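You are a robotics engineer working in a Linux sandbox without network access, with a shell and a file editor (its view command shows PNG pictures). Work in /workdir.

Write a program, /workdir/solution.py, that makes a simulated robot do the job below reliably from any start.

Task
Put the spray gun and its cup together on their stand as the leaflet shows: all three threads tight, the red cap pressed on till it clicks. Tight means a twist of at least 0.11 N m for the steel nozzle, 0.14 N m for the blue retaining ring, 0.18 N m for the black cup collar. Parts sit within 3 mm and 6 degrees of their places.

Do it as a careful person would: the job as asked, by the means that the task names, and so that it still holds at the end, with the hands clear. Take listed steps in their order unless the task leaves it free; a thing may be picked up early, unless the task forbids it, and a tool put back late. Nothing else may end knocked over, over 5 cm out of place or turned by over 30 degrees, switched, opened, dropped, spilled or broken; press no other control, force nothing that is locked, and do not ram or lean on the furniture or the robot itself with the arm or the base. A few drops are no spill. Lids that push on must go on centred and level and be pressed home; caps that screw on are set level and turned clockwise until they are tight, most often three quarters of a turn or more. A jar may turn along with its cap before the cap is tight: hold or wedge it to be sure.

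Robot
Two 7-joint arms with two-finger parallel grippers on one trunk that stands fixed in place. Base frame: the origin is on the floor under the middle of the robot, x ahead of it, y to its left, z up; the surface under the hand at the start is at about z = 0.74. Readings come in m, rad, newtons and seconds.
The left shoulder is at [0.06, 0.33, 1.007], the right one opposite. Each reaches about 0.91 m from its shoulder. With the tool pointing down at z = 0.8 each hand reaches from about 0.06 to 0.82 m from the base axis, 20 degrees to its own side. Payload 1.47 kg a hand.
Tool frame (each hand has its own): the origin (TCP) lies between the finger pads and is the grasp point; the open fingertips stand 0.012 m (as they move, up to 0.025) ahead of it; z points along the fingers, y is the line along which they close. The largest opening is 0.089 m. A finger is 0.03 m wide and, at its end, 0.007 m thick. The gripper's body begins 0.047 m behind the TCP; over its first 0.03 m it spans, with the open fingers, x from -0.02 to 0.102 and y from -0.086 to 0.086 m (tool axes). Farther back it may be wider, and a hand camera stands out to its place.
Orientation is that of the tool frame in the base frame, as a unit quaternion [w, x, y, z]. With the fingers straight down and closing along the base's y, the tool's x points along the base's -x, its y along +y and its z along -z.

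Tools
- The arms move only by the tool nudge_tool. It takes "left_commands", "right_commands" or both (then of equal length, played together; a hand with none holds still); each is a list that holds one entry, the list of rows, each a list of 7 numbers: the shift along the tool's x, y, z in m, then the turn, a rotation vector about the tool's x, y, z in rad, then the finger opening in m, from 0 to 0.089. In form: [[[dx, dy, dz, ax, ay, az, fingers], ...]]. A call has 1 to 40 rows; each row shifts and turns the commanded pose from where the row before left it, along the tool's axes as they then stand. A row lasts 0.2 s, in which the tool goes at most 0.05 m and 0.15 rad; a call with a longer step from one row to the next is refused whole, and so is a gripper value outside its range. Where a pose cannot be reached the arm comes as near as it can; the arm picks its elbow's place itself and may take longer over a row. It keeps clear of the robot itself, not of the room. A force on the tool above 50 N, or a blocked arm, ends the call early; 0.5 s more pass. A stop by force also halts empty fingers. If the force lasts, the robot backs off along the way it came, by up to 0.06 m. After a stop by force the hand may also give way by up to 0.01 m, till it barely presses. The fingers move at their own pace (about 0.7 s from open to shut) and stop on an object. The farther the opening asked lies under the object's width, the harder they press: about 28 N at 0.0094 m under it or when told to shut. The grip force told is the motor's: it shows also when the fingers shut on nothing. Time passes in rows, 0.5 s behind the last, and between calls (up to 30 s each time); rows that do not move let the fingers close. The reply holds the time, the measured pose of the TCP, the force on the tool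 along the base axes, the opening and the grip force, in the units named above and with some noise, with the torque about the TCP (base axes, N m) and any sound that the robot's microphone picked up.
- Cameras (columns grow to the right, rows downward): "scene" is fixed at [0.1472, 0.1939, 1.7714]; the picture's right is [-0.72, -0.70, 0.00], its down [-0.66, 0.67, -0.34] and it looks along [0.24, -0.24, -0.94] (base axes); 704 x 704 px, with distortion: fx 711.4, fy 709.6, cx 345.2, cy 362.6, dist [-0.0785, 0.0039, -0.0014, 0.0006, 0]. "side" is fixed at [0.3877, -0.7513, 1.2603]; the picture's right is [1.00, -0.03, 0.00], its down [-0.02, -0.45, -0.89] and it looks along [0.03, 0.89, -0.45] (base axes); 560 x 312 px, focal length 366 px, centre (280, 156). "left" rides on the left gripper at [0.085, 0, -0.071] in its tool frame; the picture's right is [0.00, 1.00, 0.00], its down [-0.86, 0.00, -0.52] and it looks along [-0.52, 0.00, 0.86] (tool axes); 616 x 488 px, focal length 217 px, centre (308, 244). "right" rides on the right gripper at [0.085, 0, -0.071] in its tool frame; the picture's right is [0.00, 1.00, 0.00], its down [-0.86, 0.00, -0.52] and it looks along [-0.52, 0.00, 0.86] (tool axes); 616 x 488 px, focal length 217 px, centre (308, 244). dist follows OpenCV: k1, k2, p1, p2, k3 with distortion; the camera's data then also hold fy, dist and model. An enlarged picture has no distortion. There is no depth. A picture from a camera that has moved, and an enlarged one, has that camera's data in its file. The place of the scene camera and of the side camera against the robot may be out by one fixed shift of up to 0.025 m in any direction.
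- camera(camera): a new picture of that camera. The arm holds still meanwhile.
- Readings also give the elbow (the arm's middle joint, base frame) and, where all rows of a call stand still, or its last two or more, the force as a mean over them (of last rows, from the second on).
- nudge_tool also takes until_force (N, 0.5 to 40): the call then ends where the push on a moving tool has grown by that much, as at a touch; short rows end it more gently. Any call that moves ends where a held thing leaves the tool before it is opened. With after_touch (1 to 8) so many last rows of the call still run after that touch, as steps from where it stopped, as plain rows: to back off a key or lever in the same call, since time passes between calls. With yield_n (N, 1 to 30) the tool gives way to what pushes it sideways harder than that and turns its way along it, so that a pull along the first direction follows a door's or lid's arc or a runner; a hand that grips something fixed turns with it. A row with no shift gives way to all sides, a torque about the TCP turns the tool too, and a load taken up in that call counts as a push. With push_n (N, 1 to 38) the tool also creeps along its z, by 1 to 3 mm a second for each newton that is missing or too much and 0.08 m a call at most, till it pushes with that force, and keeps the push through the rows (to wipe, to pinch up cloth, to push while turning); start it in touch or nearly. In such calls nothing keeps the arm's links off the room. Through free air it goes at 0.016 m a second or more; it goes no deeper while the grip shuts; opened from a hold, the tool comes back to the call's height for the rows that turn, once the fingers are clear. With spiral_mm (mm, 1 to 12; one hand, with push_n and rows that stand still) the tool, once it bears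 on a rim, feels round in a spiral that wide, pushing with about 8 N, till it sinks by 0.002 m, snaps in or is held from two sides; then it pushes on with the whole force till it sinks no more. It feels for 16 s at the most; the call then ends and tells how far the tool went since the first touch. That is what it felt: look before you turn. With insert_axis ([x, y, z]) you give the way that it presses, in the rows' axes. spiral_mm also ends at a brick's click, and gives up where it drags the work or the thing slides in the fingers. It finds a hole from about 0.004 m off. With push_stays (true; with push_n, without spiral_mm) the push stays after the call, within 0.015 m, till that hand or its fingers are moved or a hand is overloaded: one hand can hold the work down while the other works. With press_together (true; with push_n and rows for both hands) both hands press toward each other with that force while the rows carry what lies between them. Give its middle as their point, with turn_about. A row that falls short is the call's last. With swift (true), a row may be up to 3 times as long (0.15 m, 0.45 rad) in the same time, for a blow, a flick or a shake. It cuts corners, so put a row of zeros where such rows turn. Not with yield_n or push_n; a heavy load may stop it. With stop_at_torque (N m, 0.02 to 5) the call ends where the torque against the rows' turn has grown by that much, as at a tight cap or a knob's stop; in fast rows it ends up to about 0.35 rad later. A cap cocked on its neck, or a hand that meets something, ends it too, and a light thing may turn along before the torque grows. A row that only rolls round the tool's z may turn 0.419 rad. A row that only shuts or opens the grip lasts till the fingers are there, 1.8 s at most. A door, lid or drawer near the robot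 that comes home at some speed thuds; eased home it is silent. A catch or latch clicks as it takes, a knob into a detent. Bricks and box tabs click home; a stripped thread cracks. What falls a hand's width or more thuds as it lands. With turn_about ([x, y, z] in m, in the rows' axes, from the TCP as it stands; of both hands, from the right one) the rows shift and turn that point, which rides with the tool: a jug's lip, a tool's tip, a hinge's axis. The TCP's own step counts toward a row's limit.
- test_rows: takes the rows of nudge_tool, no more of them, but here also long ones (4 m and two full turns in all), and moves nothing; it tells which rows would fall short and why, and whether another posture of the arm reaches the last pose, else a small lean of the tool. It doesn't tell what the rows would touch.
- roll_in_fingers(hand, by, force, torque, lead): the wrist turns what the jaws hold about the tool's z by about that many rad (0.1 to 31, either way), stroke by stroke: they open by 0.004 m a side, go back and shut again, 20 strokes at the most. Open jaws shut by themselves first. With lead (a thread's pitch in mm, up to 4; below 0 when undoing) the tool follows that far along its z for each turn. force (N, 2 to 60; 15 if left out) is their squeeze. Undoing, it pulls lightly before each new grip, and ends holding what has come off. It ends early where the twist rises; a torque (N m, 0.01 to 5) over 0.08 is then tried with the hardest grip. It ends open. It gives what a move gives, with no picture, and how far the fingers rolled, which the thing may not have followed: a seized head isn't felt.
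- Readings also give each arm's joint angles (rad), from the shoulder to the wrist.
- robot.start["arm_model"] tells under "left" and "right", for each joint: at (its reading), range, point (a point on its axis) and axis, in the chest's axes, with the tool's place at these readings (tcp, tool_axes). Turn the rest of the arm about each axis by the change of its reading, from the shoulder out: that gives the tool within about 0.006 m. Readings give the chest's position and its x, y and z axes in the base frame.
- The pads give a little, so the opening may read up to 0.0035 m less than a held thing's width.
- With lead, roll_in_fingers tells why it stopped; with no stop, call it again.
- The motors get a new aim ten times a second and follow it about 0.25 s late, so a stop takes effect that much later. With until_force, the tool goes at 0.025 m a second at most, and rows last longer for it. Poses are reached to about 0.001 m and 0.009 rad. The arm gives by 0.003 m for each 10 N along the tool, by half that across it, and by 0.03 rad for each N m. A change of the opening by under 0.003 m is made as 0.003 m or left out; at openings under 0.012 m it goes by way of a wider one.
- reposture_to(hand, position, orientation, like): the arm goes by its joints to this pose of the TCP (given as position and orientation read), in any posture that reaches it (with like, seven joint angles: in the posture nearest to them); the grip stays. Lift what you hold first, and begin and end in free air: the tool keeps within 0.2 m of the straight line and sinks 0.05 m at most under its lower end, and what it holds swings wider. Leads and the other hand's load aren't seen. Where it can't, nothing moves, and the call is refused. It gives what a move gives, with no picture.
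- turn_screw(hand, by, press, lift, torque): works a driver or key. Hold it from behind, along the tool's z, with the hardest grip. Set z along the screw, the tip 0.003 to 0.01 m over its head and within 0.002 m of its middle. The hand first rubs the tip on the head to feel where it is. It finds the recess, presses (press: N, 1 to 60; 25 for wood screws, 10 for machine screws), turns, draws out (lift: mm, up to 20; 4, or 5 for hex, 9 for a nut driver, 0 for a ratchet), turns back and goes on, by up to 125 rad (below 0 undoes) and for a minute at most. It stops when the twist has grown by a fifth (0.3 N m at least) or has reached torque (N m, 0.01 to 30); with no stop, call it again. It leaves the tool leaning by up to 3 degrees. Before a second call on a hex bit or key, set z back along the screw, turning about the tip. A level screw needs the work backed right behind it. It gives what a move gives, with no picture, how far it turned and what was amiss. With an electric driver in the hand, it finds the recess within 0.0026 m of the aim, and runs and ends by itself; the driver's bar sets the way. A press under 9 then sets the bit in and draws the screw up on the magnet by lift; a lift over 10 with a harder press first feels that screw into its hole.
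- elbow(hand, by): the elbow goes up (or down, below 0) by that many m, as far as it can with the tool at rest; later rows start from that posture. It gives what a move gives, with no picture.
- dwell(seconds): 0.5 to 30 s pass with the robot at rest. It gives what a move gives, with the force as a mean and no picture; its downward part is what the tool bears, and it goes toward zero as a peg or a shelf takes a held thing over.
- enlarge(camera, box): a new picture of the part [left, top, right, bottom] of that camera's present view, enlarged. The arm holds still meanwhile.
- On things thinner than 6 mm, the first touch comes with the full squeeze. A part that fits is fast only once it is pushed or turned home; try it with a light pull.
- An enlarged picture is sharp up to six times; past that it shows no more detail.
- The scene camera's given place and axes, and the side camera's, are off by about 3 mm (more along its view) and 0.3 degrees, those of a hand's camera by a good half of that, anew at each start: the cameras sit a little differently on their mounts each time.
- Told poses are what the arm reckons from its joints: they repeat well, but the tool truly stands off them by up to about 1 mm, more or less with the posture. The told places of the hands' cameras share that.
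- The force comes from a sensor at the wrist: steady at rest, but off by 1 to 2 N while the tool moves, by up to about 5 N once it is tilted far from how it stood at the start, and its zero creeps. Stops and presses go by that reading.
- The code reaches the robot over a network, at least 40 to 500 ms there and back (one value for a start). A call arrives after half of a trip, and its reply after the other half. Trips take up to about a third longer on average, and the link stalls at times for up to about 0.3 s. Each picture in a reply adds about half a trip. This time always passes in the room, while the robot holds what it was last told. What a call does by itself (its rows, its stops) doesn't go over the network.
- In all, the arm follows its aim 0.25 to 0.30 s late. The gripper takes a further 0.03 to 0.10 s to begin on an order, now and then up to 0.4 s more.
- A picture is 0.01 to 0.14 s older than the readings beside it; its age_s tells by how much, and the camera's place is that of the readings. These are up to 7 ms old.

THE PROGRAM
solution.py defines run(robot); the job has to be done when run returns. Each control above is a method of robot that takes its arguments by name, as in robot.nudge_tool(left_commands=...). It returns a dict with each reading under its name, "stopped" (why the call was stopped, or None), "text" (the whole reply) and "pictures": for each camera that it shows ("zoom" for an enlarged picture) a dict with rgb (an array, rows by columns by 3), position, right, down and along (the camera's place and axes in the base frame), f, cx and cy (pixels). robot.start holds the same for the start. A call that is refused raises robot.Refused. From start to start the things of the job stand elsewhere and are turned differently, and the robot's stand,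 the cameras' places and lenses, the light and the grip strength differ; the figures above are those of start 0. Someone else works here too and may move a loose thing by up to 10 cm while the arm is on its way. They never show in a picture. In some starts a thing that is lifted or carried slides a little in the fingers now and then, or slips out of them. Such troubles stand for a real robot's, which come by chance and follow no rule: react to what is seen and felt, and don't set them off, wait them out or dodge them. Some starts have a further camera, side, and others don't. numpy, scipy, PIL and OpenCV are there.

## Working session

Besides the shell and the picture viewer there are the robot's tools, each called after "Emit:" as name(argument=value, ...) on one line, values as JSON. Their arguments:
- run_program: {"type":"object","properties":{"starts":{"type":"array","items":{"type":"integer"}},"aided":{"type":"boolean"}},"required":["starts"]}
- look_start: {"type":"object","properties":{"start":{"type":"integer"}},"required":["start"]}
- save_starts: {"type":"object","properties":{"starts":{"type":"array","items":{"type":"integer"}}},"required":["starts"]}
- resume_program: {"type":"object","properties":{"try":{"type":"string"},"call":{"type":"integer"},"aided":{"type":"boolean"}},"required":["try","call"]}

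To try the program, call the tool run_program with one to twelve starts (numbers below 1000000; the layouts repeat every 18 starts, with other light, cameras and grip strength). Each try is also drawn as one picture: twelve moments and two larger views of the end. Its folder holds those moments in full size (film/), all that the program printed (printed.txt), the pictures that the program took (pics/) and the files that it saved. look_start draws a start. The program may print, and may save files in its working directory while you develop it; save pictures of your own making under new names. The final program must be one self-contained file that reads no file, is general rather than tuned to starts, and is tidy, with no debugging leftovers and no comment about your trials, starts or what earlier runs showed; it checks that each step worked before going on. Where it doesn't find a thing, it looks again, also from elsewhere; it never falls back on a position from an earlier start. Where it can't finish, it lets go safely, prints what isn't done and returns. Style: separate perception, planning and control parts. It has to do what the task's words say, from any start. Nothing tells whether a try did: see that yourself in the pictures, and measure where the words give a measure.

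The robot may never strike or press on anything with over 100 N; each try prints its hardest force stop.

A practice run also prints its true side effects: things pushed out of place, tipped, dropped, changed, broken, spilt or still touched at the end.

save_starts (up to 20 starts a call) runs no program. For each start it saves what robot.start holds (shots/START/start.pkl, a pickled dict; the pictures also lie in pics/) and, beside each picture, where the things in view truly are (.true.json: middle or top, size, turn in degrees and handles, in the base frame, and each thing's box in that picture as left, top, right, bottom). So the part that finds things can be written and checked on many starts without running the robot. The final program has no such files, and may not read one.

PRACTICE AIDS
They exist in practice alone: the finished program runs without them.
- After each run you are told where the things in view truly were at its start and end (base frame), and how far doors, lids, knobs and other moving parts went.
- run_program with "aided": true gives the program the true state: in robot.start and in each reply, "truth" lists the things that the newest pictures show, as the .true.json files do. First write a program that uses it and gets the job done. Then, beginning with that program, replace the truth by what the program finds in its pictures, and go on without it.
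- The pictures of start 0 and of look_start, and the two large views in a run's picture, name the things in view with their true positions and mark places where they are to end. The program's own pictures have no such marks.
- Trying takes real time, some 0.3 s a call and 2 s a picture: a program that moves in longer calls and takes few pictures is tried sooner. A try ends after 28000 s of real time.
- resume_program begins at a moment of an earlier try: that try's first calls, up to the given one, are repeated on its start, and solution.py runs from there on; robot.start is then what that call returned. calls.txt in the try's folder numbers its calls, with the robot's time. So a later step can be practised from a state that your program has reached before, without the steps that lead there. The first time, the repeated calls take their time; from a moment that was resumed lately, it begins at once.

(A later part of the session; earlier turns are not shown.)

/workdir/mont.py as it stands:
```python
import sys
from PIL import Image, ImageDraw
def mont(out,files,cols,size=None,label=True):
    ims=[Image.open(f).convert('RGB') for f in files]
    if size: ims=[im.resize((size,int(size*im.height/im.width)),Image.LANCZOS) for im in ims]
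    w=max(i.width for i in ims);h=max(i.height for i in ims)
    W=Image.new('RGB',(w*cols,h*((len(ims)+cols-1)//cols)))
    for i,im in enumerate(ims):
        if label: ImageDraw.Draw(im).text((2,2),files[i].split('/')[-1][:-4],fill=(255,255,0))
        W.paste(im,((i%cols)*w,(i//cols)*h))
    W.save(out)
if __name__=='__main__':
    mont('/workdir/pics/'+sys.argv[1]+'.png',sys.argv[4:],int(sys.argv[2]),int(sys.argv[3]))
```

```bash
cd /workdir && ls runs/047_start246 | head; head -c 1500 runs/047_start246/calls.txt; echo ...; wc -l runs/047_start*/calls.txt; grep -n "def " src/m_job.py
```

```text
calls.txt
film
film.png
pics
printed.txt
solution.py
1 2.1 s reposture_to
2 4.2 s nudge_tool
3 6.3 s reposture_to
4 7.5 s nudge_tool
5 7.6 s enlarge
6 7.7 s enlarge
7 7.8 s enlarge
8 8.0 s enlarge
9 8.7 s enlarge
10 8.8 s enlarge
11 8.9 s enlarge
12 9.1 s enlarge
13 13.0 s reposture_to
14 14.2 s nudge_tool
15 15.4 s reposture_to
16 16.9 s nudge_tool
17 16.9 s enlarge
18 17.1 s enlarge
19 21.1 s nudge_tool
20 21.2 s enlarge
21 21.3 s enlarge
22 25.4 s nudge_tool
23 25.4 s enlarge
24 25.6 s enlarge
25 29.6 s nudge_tool
26 29.7 s enlarge
27 29.8 s enlarge
28 35.4 s nudge_tool
29 37.9 s reposture_to
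30 39.1 s nudge_tool
31 41.3 s reposture_to
32 42.7 s nudge_tool
33 42.8 s enlarge
34 42.9 s enlarge
35 47.0 s nudge_tool
36 47.0 s enlarge
37 47.1 s enlarge
38 51.2 s nudge_tool
39 51.3 s enlarge
40 51.4 s enlarge
41 55.5 s nudge_tool
42 55.5 s enlarge
43 55.7 s enlarge
44 70.7 s nudge_tool
45 72.7 s reposture_to
46 74.1 s nudge_tool
47 74.2 s enlarge
48 76.3 s nudge_tool
49 76.4 s enlarge
50 77.7 s nudge_tool
51 78.7 s nudge_tool
52 80.9 s nudge_tool
53 82.3 s nudge_tool
54 82.4 s enlarge
55 84.8 s nudge_tool
56 86.9 s nudge_tool
57 87.0 s enlarge
58 88.1 s nudge_tool
59 89.1 s nudge_tool
60 90.1 s nudge_tool
61 91.1 s nudge_tool
62 93.0 s nudge_tool
63 93.0 s enlarge
64 102.2 s nudge_tool
65 103.4 s nudge_tool
66 104.8 s nudge_tool
67 106.0 s nudge_tool
68 107.9 s nudge_tool
69 109.7 s reposture_to
70 110.9 s nudge_tool
71 113.4 s reposture_to
72 115.1 s nudge_tool
73 115.2 s enlarge
74 117.3 s nudge_tool
75 117.3 s enlarge
76 121.1 ...
   441 runs/047_start237/calls.txt
   464 runs/047_start238/calls.txt
   490 runs/047_start239/calls.txt
   609 runs/047_start240/calls.txt
   556 runs/047_start241/calls.txt
   447 runs/047_start242/calls.txt
   444 runs/047_start244/calls.txt
   882 runs/047_start246/calls.txt
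   416 runs/047_start249/calls.txt
   458 runs/047_start251/calls.txt
   434 runs/047_start253/calls.txt
   512 runs/047_start261/calls.txt
  6153 total
27:    def held(self):
31:    def tips(self):
35:    def pose(self):
38:    def tool_for(self, pose):
41:    def look(self):
48:    def __init__(self, robot):
61:    def cross(self, arm, goal, hang=0.025):
63:        def above(pose, level):
75:    def hover(self, arm, point, roll):
78:    def park(self, arm):
83:    def other(self, arm):
86:    def nearest_arm(self, point):
91:    def overviews(self):
98:    def calibrate(self, arm, overview):
113:    def map_bench(self):
128:    def survey(self):
132:    def doubt(self, part, place):
138:    def plan_grasp(self, part, foot, upright_only=False):
142:    def sight(self, arm, part, views, slack):
154:    def arm_with(self, reach):
157:    def take(self, part, grasp=None):
175:    def with_room(self, part, point, plan):
188:    def close_on(self, arm, grasp, pose):
204:    def check_grip(self):
208:    def follow_slide(self):
220:    def carry(self, pose):
224:    def let_go(self):
231:    def set_aside(self):
256:    def empty_hand(self):
267:    def inspect(self, part, places):
283:    def pinch(self, part, pose, reach, tool, pinch):
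302:    def draw_out(self, part, pose):
317:    def stand_up(self, part):
348:def persist(step, recover=lambda: None):
365:    def unfitted(self):
368:    def assemble(self):
373:    def install(self, part):
375:        def step():
382:    def fit(self, part):
397:    def recover(self):
406:    def retire(self):
416:    def is_over(self, home, point):
419:    def hand_at(self, home):
429:    def sits(self, part):
450:    def is_in_place(self, part):
458:    def recheck(self, home):
469:    def bring(self, part):
479:    def fetch(self, part):
491:    def plan_fitting(self, load):
503:    def lower(self, place):
522:    def align_horns(self):
543:    def fasten(self, part):
553:    def grip_in_place(self, part):
569:    def roll_on(self, angle, torque):
576:    def screw_on_gun(self):
594:    def run_collar_down(self):
596:        def rows(count, opening, advance=0.0, angle=0.0):
607:    def tighten_collar(self):
626:    def turn_collar(self, turner, holder, hold):
642:    def collar_stroke(self, turner, holder, grips):
659:    def push_till_click(self, arm, forces):
665:    def press_on(self):
682:def run(robot):
```

View /workdir/runs/047_start251/film.png

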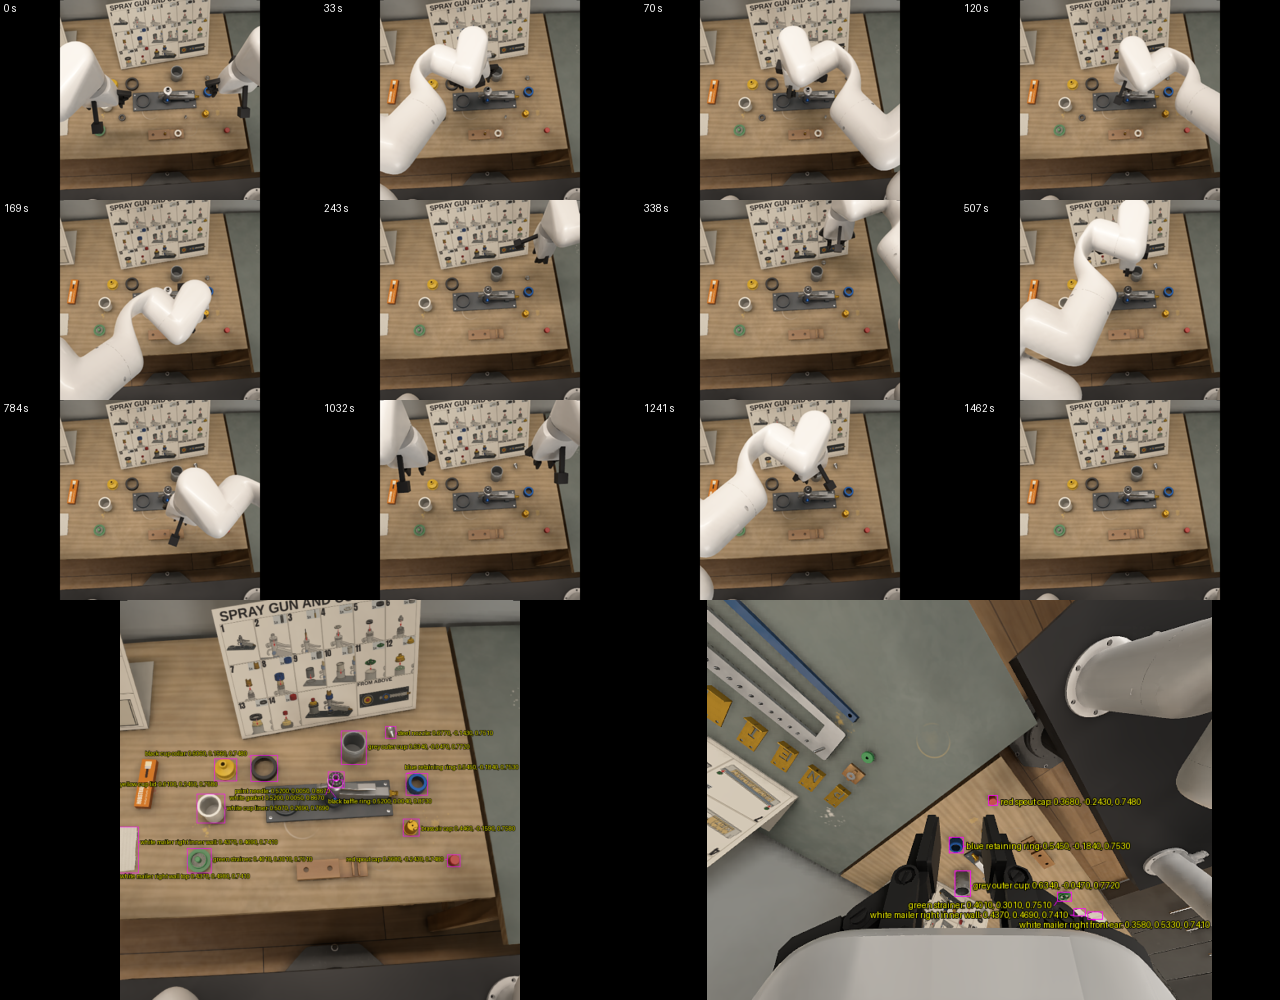

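```bash
cd /workdir && sed -n 255,700p src/m_job.py
```

```text
    def empty_hand(self):
        """Put down what a hand holds after trouble; whether held or lost, it may have tipped."""
        load = self.load
        if load:
            if load.arm.grips:
                self.set_aside()
            self.doubt(load.part, load.pose.outward(load.part.middle))
            self.load = None

    # ---- standing a fallen part up ----

    def inspect(self, part, places):
        """The pose of a part that is near one of some places, in whatever attitude."""
        for place in places:
            arm = self.nearest_arm(place)
            self.park(self.other(arm))
            arm.asked_opening, views = 0.03, []
            for roll in INSPECTION_ROLLS[::1 if arm.roll < np.pi else -1]:
                self.hover(arm, place, roll)
                views.append(arm.look_at(place * [1, 1, 0] + UP * (BENCH + part.size), part.size + 0.03))
            pose = fit_anyhow(views, part, place, 0.02, self.bench.solids_near(place))
            if pose:
                self.bench.forget_clutter(pose.outward(part.middle), part.size + 0.012)
                return pose
            self.bench.searched[part].append(place)
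        raise Trouble(f"the {part.name} was not found")

    def pinch(self, part, pose, reach, tool, pinch):
        """Grip a fallen part and lift it off the bench."""
        arm, above = self.arm_with(reach), reach.drawn_in(tool.shifted(way_up(tool) * (2 * part.size + 0.01)))
        self.park(self.other(arm))
        arm.asked_opening = pinch.opening
        self.cross(arm, above)
        arm.settle(tool.shifted(way_up(tool) * 0.02))
        if not arm.feel(tool, 4, 4 * MM):
            arm.settle(tool, 0.6 * MM)
        if norm(arm.pose.origin - tool.origin) < 3 * MM:
            arm.set_opening(pinch.width - SQUEEZE)
        if arm.grips and abs(arm.opening - pinch.width) < 0.004:
            self.load = Load(arm, part, arm.pose, arm.pose.inverse() * pose, pinch.width)
        else:
            arm.set_opening(pinch.opening)
        arm.move(above)
        if self.load is None:
            raise Trouble(f"the fingers did not close on the fallen {part.name}")

    def draw_out(self, part, pose):
        """Roll a part out of a tight place under the shut fingertips."""
        plan = plan_drawing_out(part, pose, self.bench.obstacles(), self.reaches)
        if plan is None:
            raise Trouble(f"there is no room for the fingers at the fallen {part.name}")
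        reach, tool, stroke = plan
        arm = self.arm_with(reach)
        self.park(self.other(arm))
        arm.asked_opening = 0.0
        self.cross(arm, tool.shifted(UP * 0.015))
        if arm.feel(tool.shifted(-UP * 0.003), 3):
            arm.play(arm.rows([arm.pose.shifted(stroke)], 2 * MM) + arm.still(2), push_n=4)
        arm.move(arm.pose.shifted(UP * 0.02))
        return pose.outward(part.middle) + stroke / 2

    def stand_up(self, part):
        """Find a lost or doubted part, and turn and move it till it is seen to stand where it can be taken."""
        places = self.bench.places_to_search(part, self.doubted.pop(part, self.bench.home(part.home)))
        for _ in range(7):
            pose = self.inspect(part, places)
            middle = pose.outward(part.middle)
            standing = self.bench.standing(part, middle - part.middle)
            if pose.tilt < 0.09 and (part.reversible or pose.axes[2, 2] > 0) and self.plan_grasp(part, standing.origin):
                self.doubted.pop(part, None)
                self.bench.loose[part] = standing
                return
            self.doubt(part, middle)
            hold = self.with_room(
                part, middle, lambda: plan_pinch(part, pose, self.bench.obstacles(), self.reaches, self.steepest))
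            if hold:
                self.pinch(part, pose, *hold)
                self.empty_hand()
            else:
                self.doubt(part, self.draw_out(part, pose))
            places = [self.doubted[part]]
        raise Trouble(f"the {part.name} does not stand")


# =============================================================================
# Control: the job
# =============================================================================

ATTEMPTS = 7
COLLAR_STROKE = 1.8


def persist(step, recover=lambda: None):
    """Do a step; after trouble, recover and do it again, a few times."""
    for attempt in range(ATTEMPTS):
        try:
            if attempt:
                recover()
            return step()
        except Trouble as trouble:
            if attempt == ATTEMPTS - 1:
                raise
            print(f"Trying again: {trouble}.")


class Job(Station):
    """Puts the parts together."""

    @property
    def unfitted(self):
        return [part for part in LEAFLET_ORDER if not (self.bench and part in self.bench.fitted)]

    def assemble(self):
        persist(self.map_bench)
        for part in LEAFLET_ORDER:
            self.install(part)

    def install(self, part):
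        """Fit a part, and before it any earlier one that has come off again."""
        def step():
            while part in self.unfitted:
                self.fit(self.unfitted[0])

        self.survey_shifts = cycle(SURVEY_SHIFTS)
        persist(step, self.recover)

    def fit(self, part):
        """Bring a part to its place unless it has got there already, fasten it and see that it sits."""
        if not self.is_in_place(part):
            self.bring(part)
        self.doubt(part, self.bench.home(part.home))
        if part in (AIR_CAP, RING):     # the ring may turn the air cap on its way down
            self.align_horns()
        if part.twist or part is RED_CAP:
            self.fasten(part)
        if part is COLLAR:
            self.tighten_collar()
        if not self.sits(part):
            raise Trouble(f"the {part.name} does not sit in its place")
        self.bench.fitted.append(part)

    def recover(self):
        load = self.load
        home = load and load.part.home
        stuck = load and self.is_over(home, load.pose.origin) and load.pose.origin[2] < self.bench.top_at(home)
        self.empty_hand()
        if stuck:
            self.recheck(home)
        self.survey()

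    def retire(self):
        """Put down what is still held and draw both hands clear."""
        for step in [self.empty_hand] + [lambda arm=arm: self.park(arm) for arm in self.arms]:
            try:
                step()
            except Trouble as trouble:
                print(f"While clearing up: {trouble}.")

    # ---- checking what is on the stand ----

    def is_over(self, home, point):
        return norm((point - self.bench.home(home))[:2]) < 0.012

    def hand_at(self, home):
        """The arm whose hand is over the gun or the seat; if there is none, the nearer one goes there."""
        point = self.bench.home(home)
        there = [arm for arm in self.arms if self.is_over(home, arm.pose.origin)]
        arm = there[0] if there else self.nearest_arm(point)
        self.park(self.other(arm))
        if not there:
            self.hover(arm, point, 0.6)
        return arm

    def sits(self, part):
        """See whether a part sits in its place, if need be from several sides."""
        self.bench.loose.pop(part, None)
        self.doubted.pop(part, None)
        if part is SPRING:              # hidden in the gun's bore; the height at which the needle sits tells of it
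            return True
        arm = self.hand_at(part.home)
        place = Pose(self.homes[arm][part.home] + UP * part.rest)
        for roll in (None, 1.5, np.pi, 4.8):
            if roll:
                self.hover(arm, place.origin, roll)
            view = arm.look_at(place.outward(part.middle), max(part.size + 0.012, 0.03))
            rise, support = height_on_axis(view, part, place, self.bench.solids_near(place.origin))
            if support > 0.4 and abs(rise) < 3.3 * MM:
                return True
        if support > 0.5:
            self.bench.loose[part] = place.shifted(UP * rise)
        else:
            self.doubted[part] = place.origin
        return False

    def is_in_place(self, part):
        """Does a part bear on what takes it already? One that was lost over its place may have fallen into it."""
        if part is not SPRING and part in self.doubted and self.is_over(part.home, self.doubted[part]):
            if self.sits(part):
                return True
        bears = self.bench.home(part.home)[2] + part.bearing
        return self.bench.is_on_stand(part) and self.bench.loose[part].origin[2] < bears + 0.0025

    def recheck(self, home):
        """A part that was drawn off again may have taken along those that were fitted before it."""
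        for part in reversed(LEAFLET_ORDER):
            if part.home == home and part in self.bench.fitted:
                self.bench.fitted.remove(part)
                if self.sits(part):
                    self.bench.fitted.append(part)
                    return

    # ---- bringing a part to its place ----

    def bring(self, part):
        place = self.fetch(part)
        self.carry(place.at_height(self.bench.top_at(part.home) + 0.010))
        if not self.follow_slide():
            raise Trouble(f"the {part.name} has shifted in the fingers")
        self.link.heard_click = False
        self.lower(place)
        if part is not RED_CAP:         # it is pressed on in the same grip; all else settles by itself first
            self.let_go()

    def fetch(self, part):
        """Take a part in such a way that the hand can fit it; returns the pose in which it goes to its place."""
        for _ in range(2):
            if part not in self.bench.loose:
                self.stand_up(part)
            self.take(part)
            place = self.plan_fitting(self.load)
            if place:
                return place
            self.set_aside()
        raise Trouble(f"the hand does not reach the place of the {part.name}")

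    def plan_fitting(self, load):
        """The pose in which a held part goes to its place; None if the hand cannot bring it there as it holds it."""
        arm, part = load.arm, load.part
        if load.taken_at.tilt > 0.05:
            return None
        foot = self.homes[arm][part.home] + UP * max(part.rest, part.room - load.tips)
        options = {"sweep": COLLAR_STROKE} if part is COLLAR else {}
        if part is AIR_CAP:
            options = {"headings": self.bench.stand_heading + np.array([0, np.pi])}
        rise = self.bench.top_at(part.home) + 0.010 - foot[2]
        return plan_placing(part, load.held, foot, self.bench.obstacles(), arm.reach, arm.roll, rise, **options)

    def lower(self, place):
        """Lower the held part from over its place till it bears on what takes it or the fingers have no room."""
        load, arm, part = self.load, self.load.arm, self.load.part
        home = self.homes[arm][part.home][2]
        bears = home + part.bearing
        arm.settle(load.tool_for(place.at_height(self.bench.top_at(part.home) + 0.004)))
        for _ in range(3):
            lowest = home + part.room - load.tips
            touched = arm.feel(load.tool_for(place.at_height(max(bears - 0.003, lowest))), 5)
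            straight = not touched or self.follow_slide()
            self.check_grip()
            if load.pose.origin[2] < max(bears, lowest) + part.settle:
                return
            if not straight:
                break
            arm.play(arm.still(3), push_n=6, spiral_mm=3)
            place = load.pose
        raise Trouble(f"the {part.name} does not go on")

    def align_horns(self):
        """Turn the air cap on the gun, by its top, till its horns lie along the stand."""
        arm = self.hand_at("gun")
        place = Pose(self.homes[arm]["gun"] + UP * AIR_CAP.rest)
        grasp = Grasp(arm.reach, arm.reach.pose(place.origin, arm.roll).axes, 0.0, AIR_CAP, tips=0.016)
        for _ in range(4):
            arm.asked_opening = max(arm.asked_opening, grasp.opening)
            arm.move(grasp.near(place.origin))
            view = arm.look_at(place.outward(AIR_CAP.middle), 0.03)
            error = wrap(horn_heading([view], place) - self.bench.stand_heading, np.pi)
            if abs(error) < np.radians(2.5):
                return
            self.close_on(arm, grasp, place)
            try:
                arm.move(Pose(place.origin, turn(-UP * error)) * Pose(-place.origin) * arm.pose)
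            finally:
                self.let_go()
        raise Trouble("the air cap's horns do not lie along the stand")

    # ---- fastening it ----

    def fasten(self, part):
        """Screw or press a part home. It is not lifted again, for its thread may have caught."""
        if not self.load:
            self.grip_in_place(part)
        try:
            {COLLAR: self.run_collar_down, RED_CAP: self.press_on}.get(part, self.screw_on_gun)()
        finally:
            if self.load:
                self.let_go()

    def grip_in_place(self, part):
        """Grip a part that has settled on what takes it, from a side that leaves room to fasten it."""
        arm = self.hand_at(part.home)
        foot = self.homes[arm][part.home] + UP * part.bearing
        grasp = Grasp(arm.reach, arm.reach.pose(foot, arm.roll).axes, 0.0, part, part.tips)
        tool = grasp.holding(foot)
        load = Load(arm, part, tool, tool.inverse() * Pose(foot), part.width)
        place = self.plan_fitting(load)
        if place is None:
            raise Trouble(f"there is no room for the fingers at the {part.name}")
        grasp.axes, arm.asked_opening = load.tool_for(place).axes, grasp.opening
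        self.cross(arm, grasp.near(foot))
        self.close_on(arm, grasp, Pose(foot))

    # ---- the threads on the gun ----

    def roll_on(self, angle, torque):
        """Turn the held part in the fingers; tells how far, and whether the twist rose to the torque."""
        arm = self.load.arm
        reply = self.link.call("roll_in_fingers", hand=arm.side, by=angle, force=20, lead=PITCH / MM, torque=torque)
        arm.asked_opening = self.load.part.width + 2 * FINGER_GAP
        return reply.get("fingers rolled", 0.0), "torque asked" in (reply["stopped"] or "")

    def screw_on_gun(self):
        """Screw a part tight; one that binds too early, or not at all, is turned back to start again."""
        arm, part = self.load.arm, self.load.part
        turned, tight = 0.0, False
        for _ in range(4):
            rolled, tight = self.roll_on(max(THREAD_TURN + 2 - turned, 2), 1.3 * part.twist)
            turned += rolled
            if tight:
                break
        for _ in range(2):
            tight |= self.roll_on(0.6, 1.9 * part.twist)[1]
        if not tight or turned < THREAD_TURN - 3:
            for _ in range(2):
                self.link.call("roll_in_fingers", hand=arm.side, by=-THREAD_TURN / 2 - 1, force=20, lead=-PITCH / MM)
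            raise Trouble(f"the {part.name} did not screw home")

    # ---- the collar ----

    def run_collar_down(self):
        """Spin the collar down its thread, pressing a little so that the cup stays behind."""
        def rows(count, opening, advance=0.0, angle=0.0):
            return [[0, 0, advance / count, 0, 0, angle / count, opening]] * count

        arm, press, lead = self.load.arm, 0.002, PITCH * COLLAR_STROKE / (2 * np.pi)
        shut, clear = COLLAR.width - 0.007, COLLAR.width + 0.008
        forth = rows(1, shut) + rows(1, shut, press) + rows(6, shut, angle=COLLAR_STROKE) + rows(1, shut, lead - press)
        back = rows(1, shut) + rows(1, clear) + rows(5, clear, angle=-COLLAR_STROKE) + rows(1, clear)
        for stroke in range(int(THREAD_TURN / COLLAR_STROKE) + 2):
            if arm.play(back + forth if stroke else forth):
                break

    def tighten_collar(self):
        """One hand holds the cup while the other turns the collar tight."""
        turner = self.nearest_arm(self.bench.home("seat"))
        holder = self.other(turner)
        hold = plan_cup_hold(self.bench.stand, self.homes[holder]["seat"])
        before = hold.shifted(-hold.axes[:, 2] * 0.055)
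        self.park(turner)
        holder.asked_opening = CUP.width + 0.018
        self.cross(holder, before)
        try:
            if holder.feel(hold, 6, 5 * MM):
                raise Trouble("the fingers met something at the cup")
            holder.set_opening(CUP.width - 0.008)
            self.turn_collar(turner, holder, hold)
        finally:
            holder.set_opening(CUP.width + 0.018)
            holder.move(before)
            self.park(holder)

    def turn_collar(self, turner, holder, hold):
        collar = self.homes[turner]["seat"] + UP * COLLAR.rest
        grips = [plan_collar_hold(hold, collar, angle) for angle in np.arange(-0.35, 0.36, 0.07)]
        above = grips[0].shifted(-grips[0].axes[:, 2] * 0.045)
        turner.asked_opening = COLLAR.width + 0.010
        self.cross(turner, above)
        try:
            if turner.feel(grips[0], 6, 5 * MM):
                raise Trouble("the fingers met something at the collar")
            if not any(self.collar_stroke(turner, holder, grips) for _ in range(30)):
                raise Trouble("the collar did not get tight")
        finally:
            turner.set_opening(COLLAR.width + 0.010)
            turner.move(above)
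            self.park(turner)

    def collar_stroke(self, turner, holder, grips):
        """Turn the collar through the grips step by step; tells whether both wrists felt it get tight."""
        turner.asked_opening = COLLAR.width + 0.010
        turner.play(turner.still(2))
        turner.move(grips[0])
        unloaded, twists = turner.twist - holder.twist, [0.0]
        turner.set_opening(0)
        for grip, next_grip in zip(grips, grips[1:]):
            move = grip.inverse() * next_grip
            turner.play([[*move.origin.tolist(), *turn_vector(move.axes).tolist(), 0]])
            twists.append((turner.twist - holder.twist - unloaded) / 2)
            if min(twists[-2:]) > 1.6 * COLLAR.twist:
                return True
        return False

    # ---- the red cap ----

    def push_till_click(self, arm, forces):
        for force in forces:
            if not self.link.heard_click:
                arm.play(arm.still(8), push_n=force)
        return self.link.heard_click

    def press_on(self):
        """Press the cap till it clicks: first in the grip and, if that is too weak, with the fingertips on its top."""
        arm, cap = self.load.arm, self.load.pose
        arm.set_opening(0)
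        clicked = self.push_till_click(arm, (11, 14))
        self.let_go()
        if not clicked:
            arm.set_opening(0)
            on_top = Pose(cap.origin + UP * (RED_CAP.shape.height + fingertip_lead(0)), arm.pose.axes)
            arm.move(on_top.shifted(UP * 0.006))
            arm.feel(on_top.shifted(-UP * 0.003), 4)
            clicked = self.push_till_click(arm, (18, 24, 30))
            arm.back_off(0.015)
        if not clicked:
            raise Trouble("the red cap did not click")


def run(robot):
    job = Job(robot)
    try:
        job.assemble()
    except Trouble as trouble:
        print(f"Giving up: {trouble}.")
    job.retire()
    unfitted = ", ".join(part.name for part in job.unfitted)
    print(f"Not fitted and fastened: {unfitted}." if unfitted else "The gun and its cup are assembled.")
```

```bash
cd /workdir && awk 'NR>330' runs/047_start246/calls.txt | awk '{printf "%s:%s:%s ", $1,$2,substr($4,1,3)} END {print ""}' | cut -c1-9000; cat zp.py
```

```text
331:678.0:nud 332:680.0:rep 333:681.2:nud 334:683.6:rep 335:685.1:nud 336:685.1:enl 337:688.1:nud 338:688.2:enl 339:690.6:nud 340:692.8:nud 341:693.9:nud 342:695.3:nud 343:695.4:enl 344:697.9:nud 345:702.9:nud 346:703.0:enl 347:704.1:nud 348:709.0:nud 349:709.1:enl 350:710.6:nud 351:711.8:nud 352:713.7:nud 353:715.5:nud 354:716.5:nud 355:717.6:nud 356:719.8:nud 357:720.8:nud 358:721.8:nud 359:722.9:nud 360:723.9:nud 361:725.9:nud 362:725.9:enl 363:728.6:nud 364:733.4:nud 365:738.4:nud 366:743.2:nud 367:748.0:nud 368:752.9:nud 369:757.6:nud 370:762.5:nud 371:767.2:nud 372:772.0:nud 373:777.2:nud 374:782.0:nud 375:783.4:nud 376:784.6:nud 377:786.5:nud 378:789.2:rep 379:791.5:nud 380:794.9:nud 381:796.5:nud 382:799.3:rep 383:801.3:nud 384:804.4:nud 385:805.4:nud 386:806.6:nud 387:808.4:nud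 388:809.2:nud 389:810.0:nud 390:810.9:nud 391:811.7:nud 392:812.5:nud 393:813.3:nud 394:814.1:nud 395:815.0:nud 396:815.8:nud 397:816.6:nud 398:818.2:nud 399:820.9:nud 400:822.5:nud 401:823.3:nud 402:824.1:nud 403:824.9:nud 404:825.8:nud 405:826.6:nud 406:827.4:nud 407:828.2:nud 408:829.0:nud 409:829.9:nud 410:830.7:nud 411:831.9:nud 412:834.5:nud 413:835.9:nud 414:836.8:nud 415:837.6:nud 416:838.4:nud 417:839.2:nud 418:840.0:nud 419:840.9:nud 420:841.7:nud 421:842.5:nud 422:843.4:nud 423:844.2:nud 424:845.4:nud 425:848.0:nud 426:849.7:nud 427:850.5:nud 428:851.3:nud 429:852.2:nud 430:853.1:nud 431:853.9:nud 432:854.7:nud 433:855.5:nud 434:856.4:nud 435:857.2:nud 436:858.0:nud 437:859.3:nud 438:862.0:nud 439:863.4:nud 440:864.2:nud 441:865.0:nud 442:865.9:nud 443:866.7:nud 444:867.5:nud 445:868.4:nud 446:869.2:nud 447:870.0:nud 448:870.8:nud 449:871.7:nud 450:872.9:nud 451:875.5:nud 452:876.8:nud 453:878.2:nud 454:879.0:nud 455:879.8:nud 456:880.7:nud 457:881.5:nud 458:882.3:nud 459:883.1:nud 460:884.0:nud 461:884.8:nud 462:885.6:nud 463:886.4:nud 464:887.9:nud 465:890.5:nud 466:891.9:nud 467:892.9:nud 468:893.7:nud 469:894.5:nud 470:895.4:nud 471:896.2:nud 472:897.0:nud 473:897.9:nud 474:898.8:nud 475:899.6:nud 476:900.4:nud 477:901.6:nud 478:904.2:nud 479:905.7:nud 480:906.5:nud 481:907.3:nud 482:908.1:nud 483:909.0:nud 484:909.8:nud 485:910.6:nud 486:911.4:nud 487:912.2:nud 488:913.1:nud 489:913.9:nud 490:915.1:nud 491:917.7:nud 492:919.1:nud 493:920.0:nud 494:920.8:nud 495:921.6:nud 496:922.4:nud 497:923.2:nud 498:924.1:nud 499:924.9:nud 500:925.7:nud 501:926.5:nud 502:927.3:nud 503:928.6:nud 504:931.2:nud 505:932.6:nud 506:933.4:nud 507:934.2:nud 508:935.1:nud 509:935.9:nud 510:936.7:nud 511:937.5:nud 512:938.4:nud 513:939.2:nud 514:940.0:nud 515:940.8:nud 516:942.0:nud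 517:944.7:nud 518:946.3:nud 519:947.1:nud 520:947.9:nud 521:948.8:nud 522:949.6:nud 523:950.5:nud 524:951.4:nud 525:952.2:nud 526:953.0:nud 527:953.8:nud 528:954.6:nud 529:955.9:nud 530:958.5:nud 531:959.9:nud 532:960.7:nud 533:961.7:nud 534:962.5:nud 535:963.3:nud 536:964.1:nud 537:965.0:nud 538:965.8:nud 539:966.6:nud 540:967.4:nud 541:968.2:nud 542:969.5:nud 543:972.1:nud 544:973.5:nud 545:974.4:nud 546:975.2:nud 547:976.0:nud 548:976.8:nud 549:977.6:nud 550:978.5:nud 551:979.3:nud 552:980.1:nud 553:980.9:nud 554:981.7:nud 555:983.8:nud 556:986.4:nud 557:987.8:nud 558:988.6:nud 559:989.5:nud 560:990.3:nud 561:991.1:nud 562:991.9:nud 563:992.7:nud 564:993.6:nud 565:994.4:nud 566:995.2:nud 567:996.2:nud 568:997.4:nud 569:1000.0:nud 570:1001.4:nud 571:1002.2:nud 572:1003.1:nud 573:1003.9:nud 574:1004.7:nud 575:1005.5:nud 576:1006.4:nud 577:1007.2:nud 578:1008.2:nud 579:1009.0:nud 580:1009.8:nud 581:1011.5:nud 582:1014.1:nud 583:1015.3:nud 584:1017.0:nud 585:1017.9:nud 586:1018.8:nud 587:1019.6:nud 588:1020.4:nud 589:1021.2:nud 590:1022.1:nud 591:1023.0:nud 592:1023.8:nud 593:1024.6:nud 594:1025.4:nud 595:1026.7:nud 596:1029.3:nud 597:1030.7:nud 598:1031.5:nud 599:1032.3:nud 600:1033.2:nud 601:1034.0:nud 602:1034.9:nud 603:1035.7:nud 604:1036.5:nud 605:1037.4:nud 606:1038.2:nud 607:1039.0:nud 608:1040.2:nud 609:1042.9:nud 610:1044.3:nud 611:1045.1:nud 612:1045.9:nud 613:1046.7:nud 614:1047.6:nud 615:1048.4:nud 616:1049.2:nud 617:1050.0:nud 618:1050.9:nud 619:1051.7:nud 620:1052.5:nud 621:1053.7:nud 622:1056.4:nud 623:1057.8:nud 624:1058.6:nud 625:1059.4:nud 626:1060.2:nud 627:1061.1:nud 628:1061.9:nud 629:1062.7:nud 630:1063.5:nud 631:1064.3:nud 632:1065.2:nud 633:1066.0:nud 634:1067.2:nud 635:1069.8:nud 636:1071.2:nud 637:1072.0:nud 638:1072.9:nud 639:1073.7:nud 640:1074.5:nud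 641:1075.3:nud 642:1076.1:nud 643:1077.0:nud 644:1077.8:nud 645:1078.6:nud 646:1079.4:nud 647:1081.5:nud 648:1084.2:nud 649:1085.7:nud 650:1086.5:nud 651:1087.3:nud 652:1088.1:nud 653:1088.9:nud 654:1089.7:nud 655:1090.5:nud 656:1091.4:nud 657:1092.2:nud 658:1093.0:nud 659:1093.8:nud 660:1095.1:nud 661:1097.7:nud 662:1099.1:nud 663:1100.1:nud 664:1100.9:nud 665:1101.8:nud 666:1102.7:nud 667:1103.5:nud 668:1104.3:nud 669:1105.2:nud 670:1106.0:nud 671:1106.8:nud 672:1107.6:nud 673:1108.8:nud 674:1111.5:nud 675:1113.1:nud 676:1113.9:nud 677:1114.7:nud 678:1115.5:nud 679:1116.3:nud 680:1117.1:nud 681:1118.0:nud 682:1118.8:nud 683:1119.6:nud 684:1120.4:nud 685:1121.3:nud 686:1123.3:nud 687:1126.0:nud 688:1127.4:nud 689:1128.3:nud 690:1129.1:nud 691:1129.9:nud 692:1130.8:nud 693:1131.6:nud 694:1132.5:nud 695:1133.3:nud 696:1134.1:nud 697:1135.0:nud 698:1135.8:nud 699:1137.9:nud 700:1140.5:nud 701:1141.7:nud 702:1143.4:nud 703:1144.2:nud 704:1145.0:nud 705:1145.8:nud 706:1146.7:nud 707:1147.6:nud 708:1148.5:nud 709:1149.3:nud 710:1150.1:nud 711:1150.9:nud 712:1151.7:nud 713:1153.8:nud 714:1156.4:nud 715:1157.9:nud 716:1158.7:nud 717:1159.5:nud 718:1160.3:nud 719:1161.2:nud 720:1162.0:nud 721:1162.8:nud 722:1163.6:nud 723:1164.5:nud 724:1165.5:nud 725:1166.3:nud 726:1167.5:nud 727:1170.1:nud 728:1171.5:nud 729:1172.4:nud 730:1173.2:nud 731:1174.0:nud 732:1174.8:nud 733:1175.7:nud 734:1176.5:nud 735:1177.3:nud 736:1178.1:nud 737:1178.9:nud 738:1179.7:nud 739:1181.0:nud 740:1183.6:nud 741:1185.0:nud 742:1185.9:nud 743:1186.7:nud 744:1187.5:nud 745:1188.3:nud 746:1189.2:nud 747:1190.0:nud 748:1190.9:nud 749:1191.7:nud 750:1192.5:nud 751:1193.4:nud 752:1194.7:nud 753:1197.3:nud 754:1198.9:nud 755:1199.7:nud 756:1200.5:nud 757:1201.4:nud 758:1202.2:nud 759:1203.0:nud 760:1203.8:nud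 761:1204.6:nud 762:1205.5:nud 763:1206.3:nud 764:1207.2:nud 765:1208.4:nud 766:1211.0:nud 767:1212.4:nud 768:1213.2:nud 769:1214.0:nud 770:1214.9:nud 771:1215.7:nud 772:1216.5:nud 773:1217.4:nud 774:1218.2:nud 775:1219.1:nud 776:1219.9:nud 777:1220.7:nud 778:1223.0:nud 779:1225.6:nud 780:1227.4:nud 781:1229.5:rep 782:1230.7:nud 783:1232.1:nud 784:1233.5:nud 785:1235.8:nud 786:1238.0:rep 787:1239.2:nud 788:1244.0:rep 789:1245.2:nud 790:1249.7:rep 791:1250.9:nud 792:1251.0:enl 793:1251.1:enl 794:1251.2:enl 795:1251.3:enl 796:1251.9:enl 797:1252.0:enl 798:1252.1:enl 799:1252.3:enl 800:1255.8:rep 801:1257.0:nud 802:1263.9:rep 803:1265.3:nud 804:1265.4:enl 805:1268.0:nud 806:1270.2:nud 807:1271.3:nud 808:1272.3:nud 809:1273.7:nud 810:1273.8:enl 811:1276.5:nud 812:1281.3:nud 813:1286.0:nud 814:1290.7:nud 815:1295.5:nud 816:1300.3:nud 817:1305.2:nud 818:1309.9:nud 819:1314.7:nud 820:1319.7:nud 821:1324.4:nud 822:1329.2:nud 823:1330.6:nud 824:1331.9:nud 825:1333.7:nud 826:1335.7:rep 827:1337.0:nud 828:1342.7:rep 829:1344.9:nud 830:1348.1:nud 831:1349.5:nud 832:1352.4:rep 833:1355.2:nud 834:1358.0:nud 835:1359.0:nud 836:1360.2:nud 837:1361.7:nud 838:1362.5:nud 839:1363.3:nud 840:1364.1:nud 841:1365.0:nud 842:1365.8:nud 843:1367.2:nud 844:1369.0:nud 845:1370.8:nud 846:1373.0:rep 847:1374.3:nud 848:1375.7:nud 849:1377.1:nud 850:1379.3:nud 851:1381.6:rep 852:1382.8:nud 853:1385.7:rep 854:1387.1:nud 855:1387.2:enl 856:1389.2:nud 857:1391.4:rep 858:1392.7:nud 859:1394.8:rep 860:1397.0:nud 861:1397.0:enl 862:1399.2:nud 863:1399.3:enl 864:1401.8:nud 865:1402.8:nud 866:1404.4:nud 867:1404.5:enl 868:1406.8:nud 869:1409.9:nud 870:1410.0:enl 871:1411.1:nud 872:1413.5:nud 873:1413.5:enl 874:1414.8:nud 875:1417.1:nud 876:1418.9:nud 877:1420.1:nud 878:1421.3:nud 879:1421.4:enl 880:1423.4:nud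 881:1425.7:rep 882:1426.9:nud 
import sys,glob,os,json,subprocess
d=glob.glob('/workdir/runs/'+sys.argv[1]+'*')[0]
pics=sorted(glob.glob(d+'/pics/*_zoom.png'),key=lambda f:int(os.path.basename(f).split('_')[0]))
calls=[int(l.split()[0]) for l in open(d+'/calls.txt') if 'enlarge' in l]
sel=[(c,p) for c,p in zip(calls,pics) if int(sys.argv[2])<=c<=int(sys.argv[3])]
for c,p in sel: print(c,os.path.basename(p),json.load(open(p[:-3]+'json'))['position'])
subprocess.run(['python3','mont.py','g','4','460']+[p for c,p in sel])
```

View /workdir/runs/047_start246/film.png

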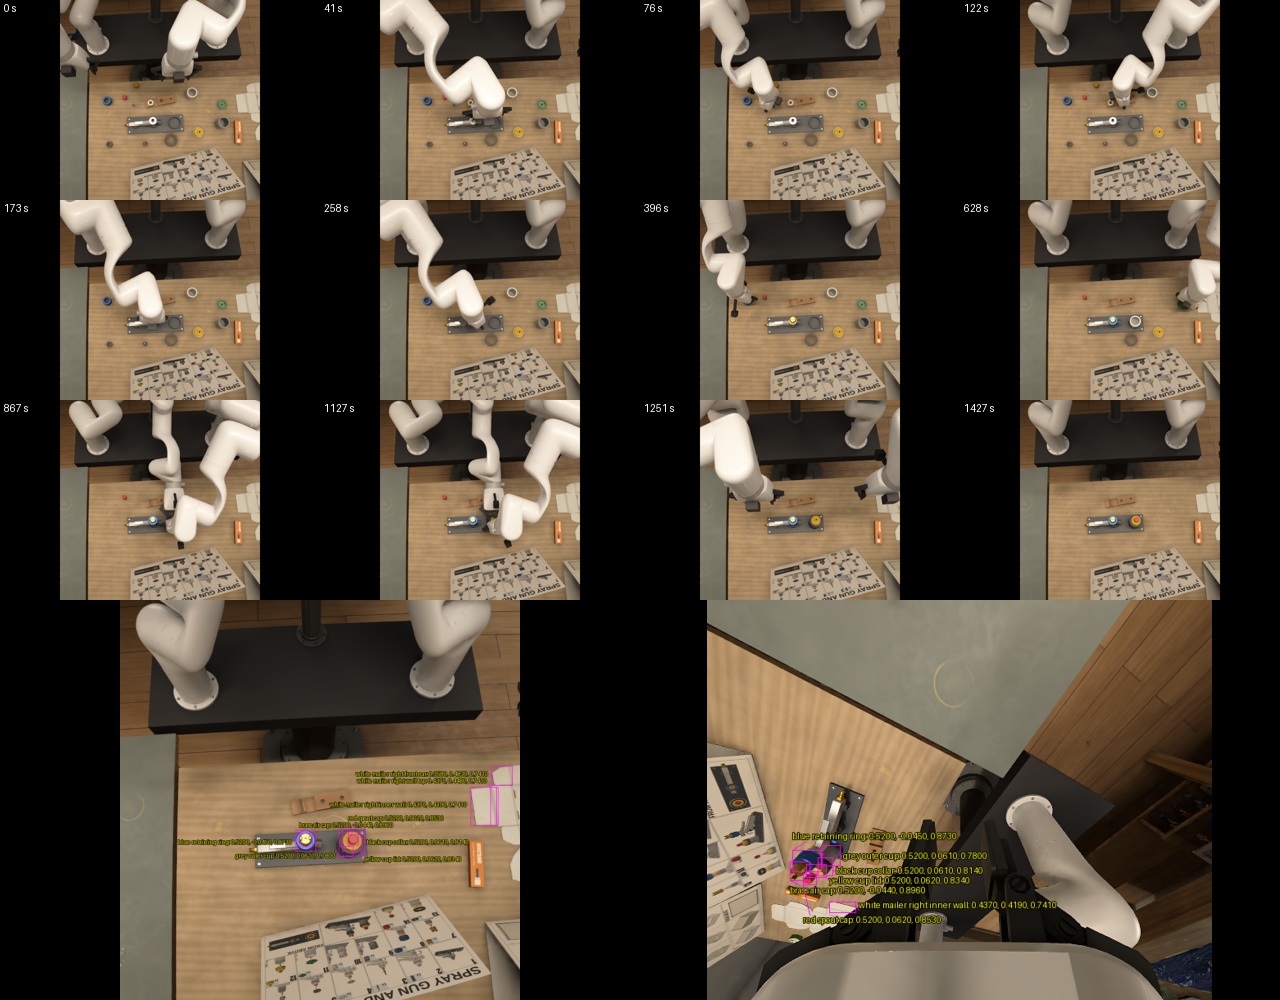

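```bash
cd /workdir && python3 zp.py 047_start246 343 856 | awk '{print $1,$2}' | tr '\n' ' '; cp pics/g.png pics/g246.png; echo; awk 'NR>140' runs/047_start251/calls.txt | awk '{printf "%s:%s:%s ", $1,int($2),substr($4,1,3)} END {print ""}' | cut -c1-5000
```

```text
343 382_zoom.png 346 386_zoom.png 349 389_zoom.png 362 402_zoom.png 792 843_zoom.png 793 844_zoom.png 794 845_zoom.png 795 846_zoom.png 796 847_zoom.png 797 848_zoom.png 798 849_zoom.png 799 850_zoom.png 804 855_zoom.png 810 861_zoom.png 855 907_zoom.png 
141:251:nud 142:253:nud 143:254:nud 144:256:nud 145:256:enl 146:259:nud 147:261:nud 148:263:nud 149:265:rep 150:267:nud 151:272:rep 152:274:nud 153:274:enl 154:274:enl 155:275:enl 156:275:enl 157:276:enl 158:277:enl 159:277:enl 160:278:enl 161:282:rep 162:284:nud 163:286:rep 164:288:nud 165:288:enl 166:293:nud 167:293:enl 168:298:nud 169:298:enl 170:337:nud 171:339:nud 172:339:enl 173:341:nud 174:342:enl 175:345:nud 176:346:nud 177:348:nud 178:349:nud 179:351:nud 180:351:enl 181:354:nud 182:357:nud 183:361:nud 184:363:nud 185:364:nud 186:366:nud 187:370:nud 188:370:enl 189:373:nud 190:373:enl 191:376:nud 192:378:nud 193:379:nud 194:380:nud 195:381:nud 196:384:nud 197:384:enl 198:387:nud 199:388:nud 200:391:rep 201:392:nud 202:395:rep 203:397:nud 204:398:enl 205:398:enl 206:399:enl 207:399:enl 208:400:enl 209:401:enl 210:401:enl 211:402:enl 212:407:rep 213:408:nud 214:410:rep 215:412:nud 216:412:enl 217:417:nud 218:417:enl 219:422:nud 220:423:enl 221:455:nud 222:457:rep 223:459:nud 224:462:rep 225:464:nud 226:465:enl 227:470:nud 228:470:enl 229:475:nud 230:475:enl 231:507:nud 232:510:rep 233:511:nud 234:514:rep 235:516:nud 236:516:enl 237:521:nud 238:521:enl 239:526:nud 240:527:enl 241:561:nud 242:562:nud 243:563:nud 244:565:nud 245:566:nud 246:568:nud 247:570:nud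 248:572:nud 249:574:nud 250:576:nud 251:579:rep 252:581:nud 253:587:rep 254:588:nud 255:589:enl 256:589:enl 257:590:enl 258:590:enl 259:591:enl 260:592:enl 261:592:enl 262:593:enl 263:598:rep 264:599:nud 265:601:rep 266:603:nud 267:603:enl 268:608:nud 269:609:enl 270:613:nud 271:614:enl 272:646:nud 273:647:rep 274:649:nud 275:649:enl 276:654:nud 277:655:enl 278:659:nud 279:660:enl 280:692:nud 281:693:rep 282:695:nud 283:695:enl 284:700:nud 285:700:enl 286:705:nud 287:706:enl 288:737:nud 289:739:rep 290:741:nud 291:741:enl 292:746:nud 293:746:enl 294:751:nud 295:752:enl 296:783:nud 297:785:rep 298:787:nud 299:790:rep 300:793:nud 301:796:nud 302:798:nud 303:800:nud 304:803:rep 305:805:nud 306:807:rep 307:809:nud 308:809:enl 309:814:nud 310:815:enl 311:819:nud 312:820:enl 313:857:nud 314:858:nud 315:859:nud 316:860:nud 317:862:nud 318:864:nud 319:866:nud 320:868:nud 321:869:nud 322:872:nud 323:875:rep 324:876:nud 325:878:rep 326:880:nud 327:880:enl 328:881:enl 329:881:enl 330:882:enl 331:883:enl 332:883:enl 333:884:enl 334:884:enl 335:889:rep 336:891:nud 337:893:rep 338:895:nud 339:895:enl 340:900:nud 341:900:enl 342:905:nud 343:906:enl 344:937:nud 345:937:enl 346:942:nud 347:943:enl 348:947:nud 349:948:enl 350:979:nud 351:980:enl 352:985:nud 353:985:enl 354:990:nud 355:990:enl 356:1022:nud 357:1028:rep 358:1030:nud 359:1032:rep 360:1033:nud 361:1034:enl 362:1034:enl 363:1035:enl 364:1035:enl 365:1036:enl 366:1037:enl 367:1037:enl 368:1038:enl 369:1044:rep 370:1046:nud 371:1048:rep 372:1050:nud 373:1050:enl 374:1055:nud 375:1055:enl 376:1060:nud 377:1061:enl 378:1092:nud 379:1095:rep 380:1096:nud 381:1099:rep 382:1101:nud 383:1101:enl 384:1106:nud 385:1106:enl 386:1111:nud 387:1112:enl 388:1143:nud 389:1146:rep 390:1147:nud 391:1148:enl 392:1153:nud 393:1153:enl 394:1158:nud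 395:1158:enl 396:1190:nud 397:1192:rep 398:1194:nud 399:1196:rep 400:1198:nud 401:1198:enl 402:1203:nud 403:1204:enl 404:1208:nud 405:1209:enl 406:1241:nud 407:1243:rep 408:1245:nud 409:1248:rep 410:1250:nud 411:1250:enl 412:1251:enl 413:1251:enl 414:1252:enl 415:1253:enl 416:1253:enl 417:1254:enl 418:1254:enl 419:1260:rep 420:1261:nud 421:1263:rep 422:1265:nud 423:1265:enl 424:1270:nud 425:1270:enl 426:1275:nud 427:1276:enl 428:1307:nud 429:1309:rep 430:1311:nud 431:1311:enl 432:1316:nud 433:1316:enl 434:1321:nud 435:1322:enl 436:1353:nud 437:1356:rep 438:1357:nud 439:1360:rep 440:1363:nud 441:1363:enl 442:1368:nud 443:1368:enl 444:1373:nud 445:1373:enl 446:1405:nud 447:1408:rep 448:1409:nud 449:1412:rep 450:1415:nud 451:1415:enl 452:1420:nud 453:1420:enl 454:1425:nud 455:1426:enl 456:1457:nud 457:1460:rep 458:1462:nud 
```

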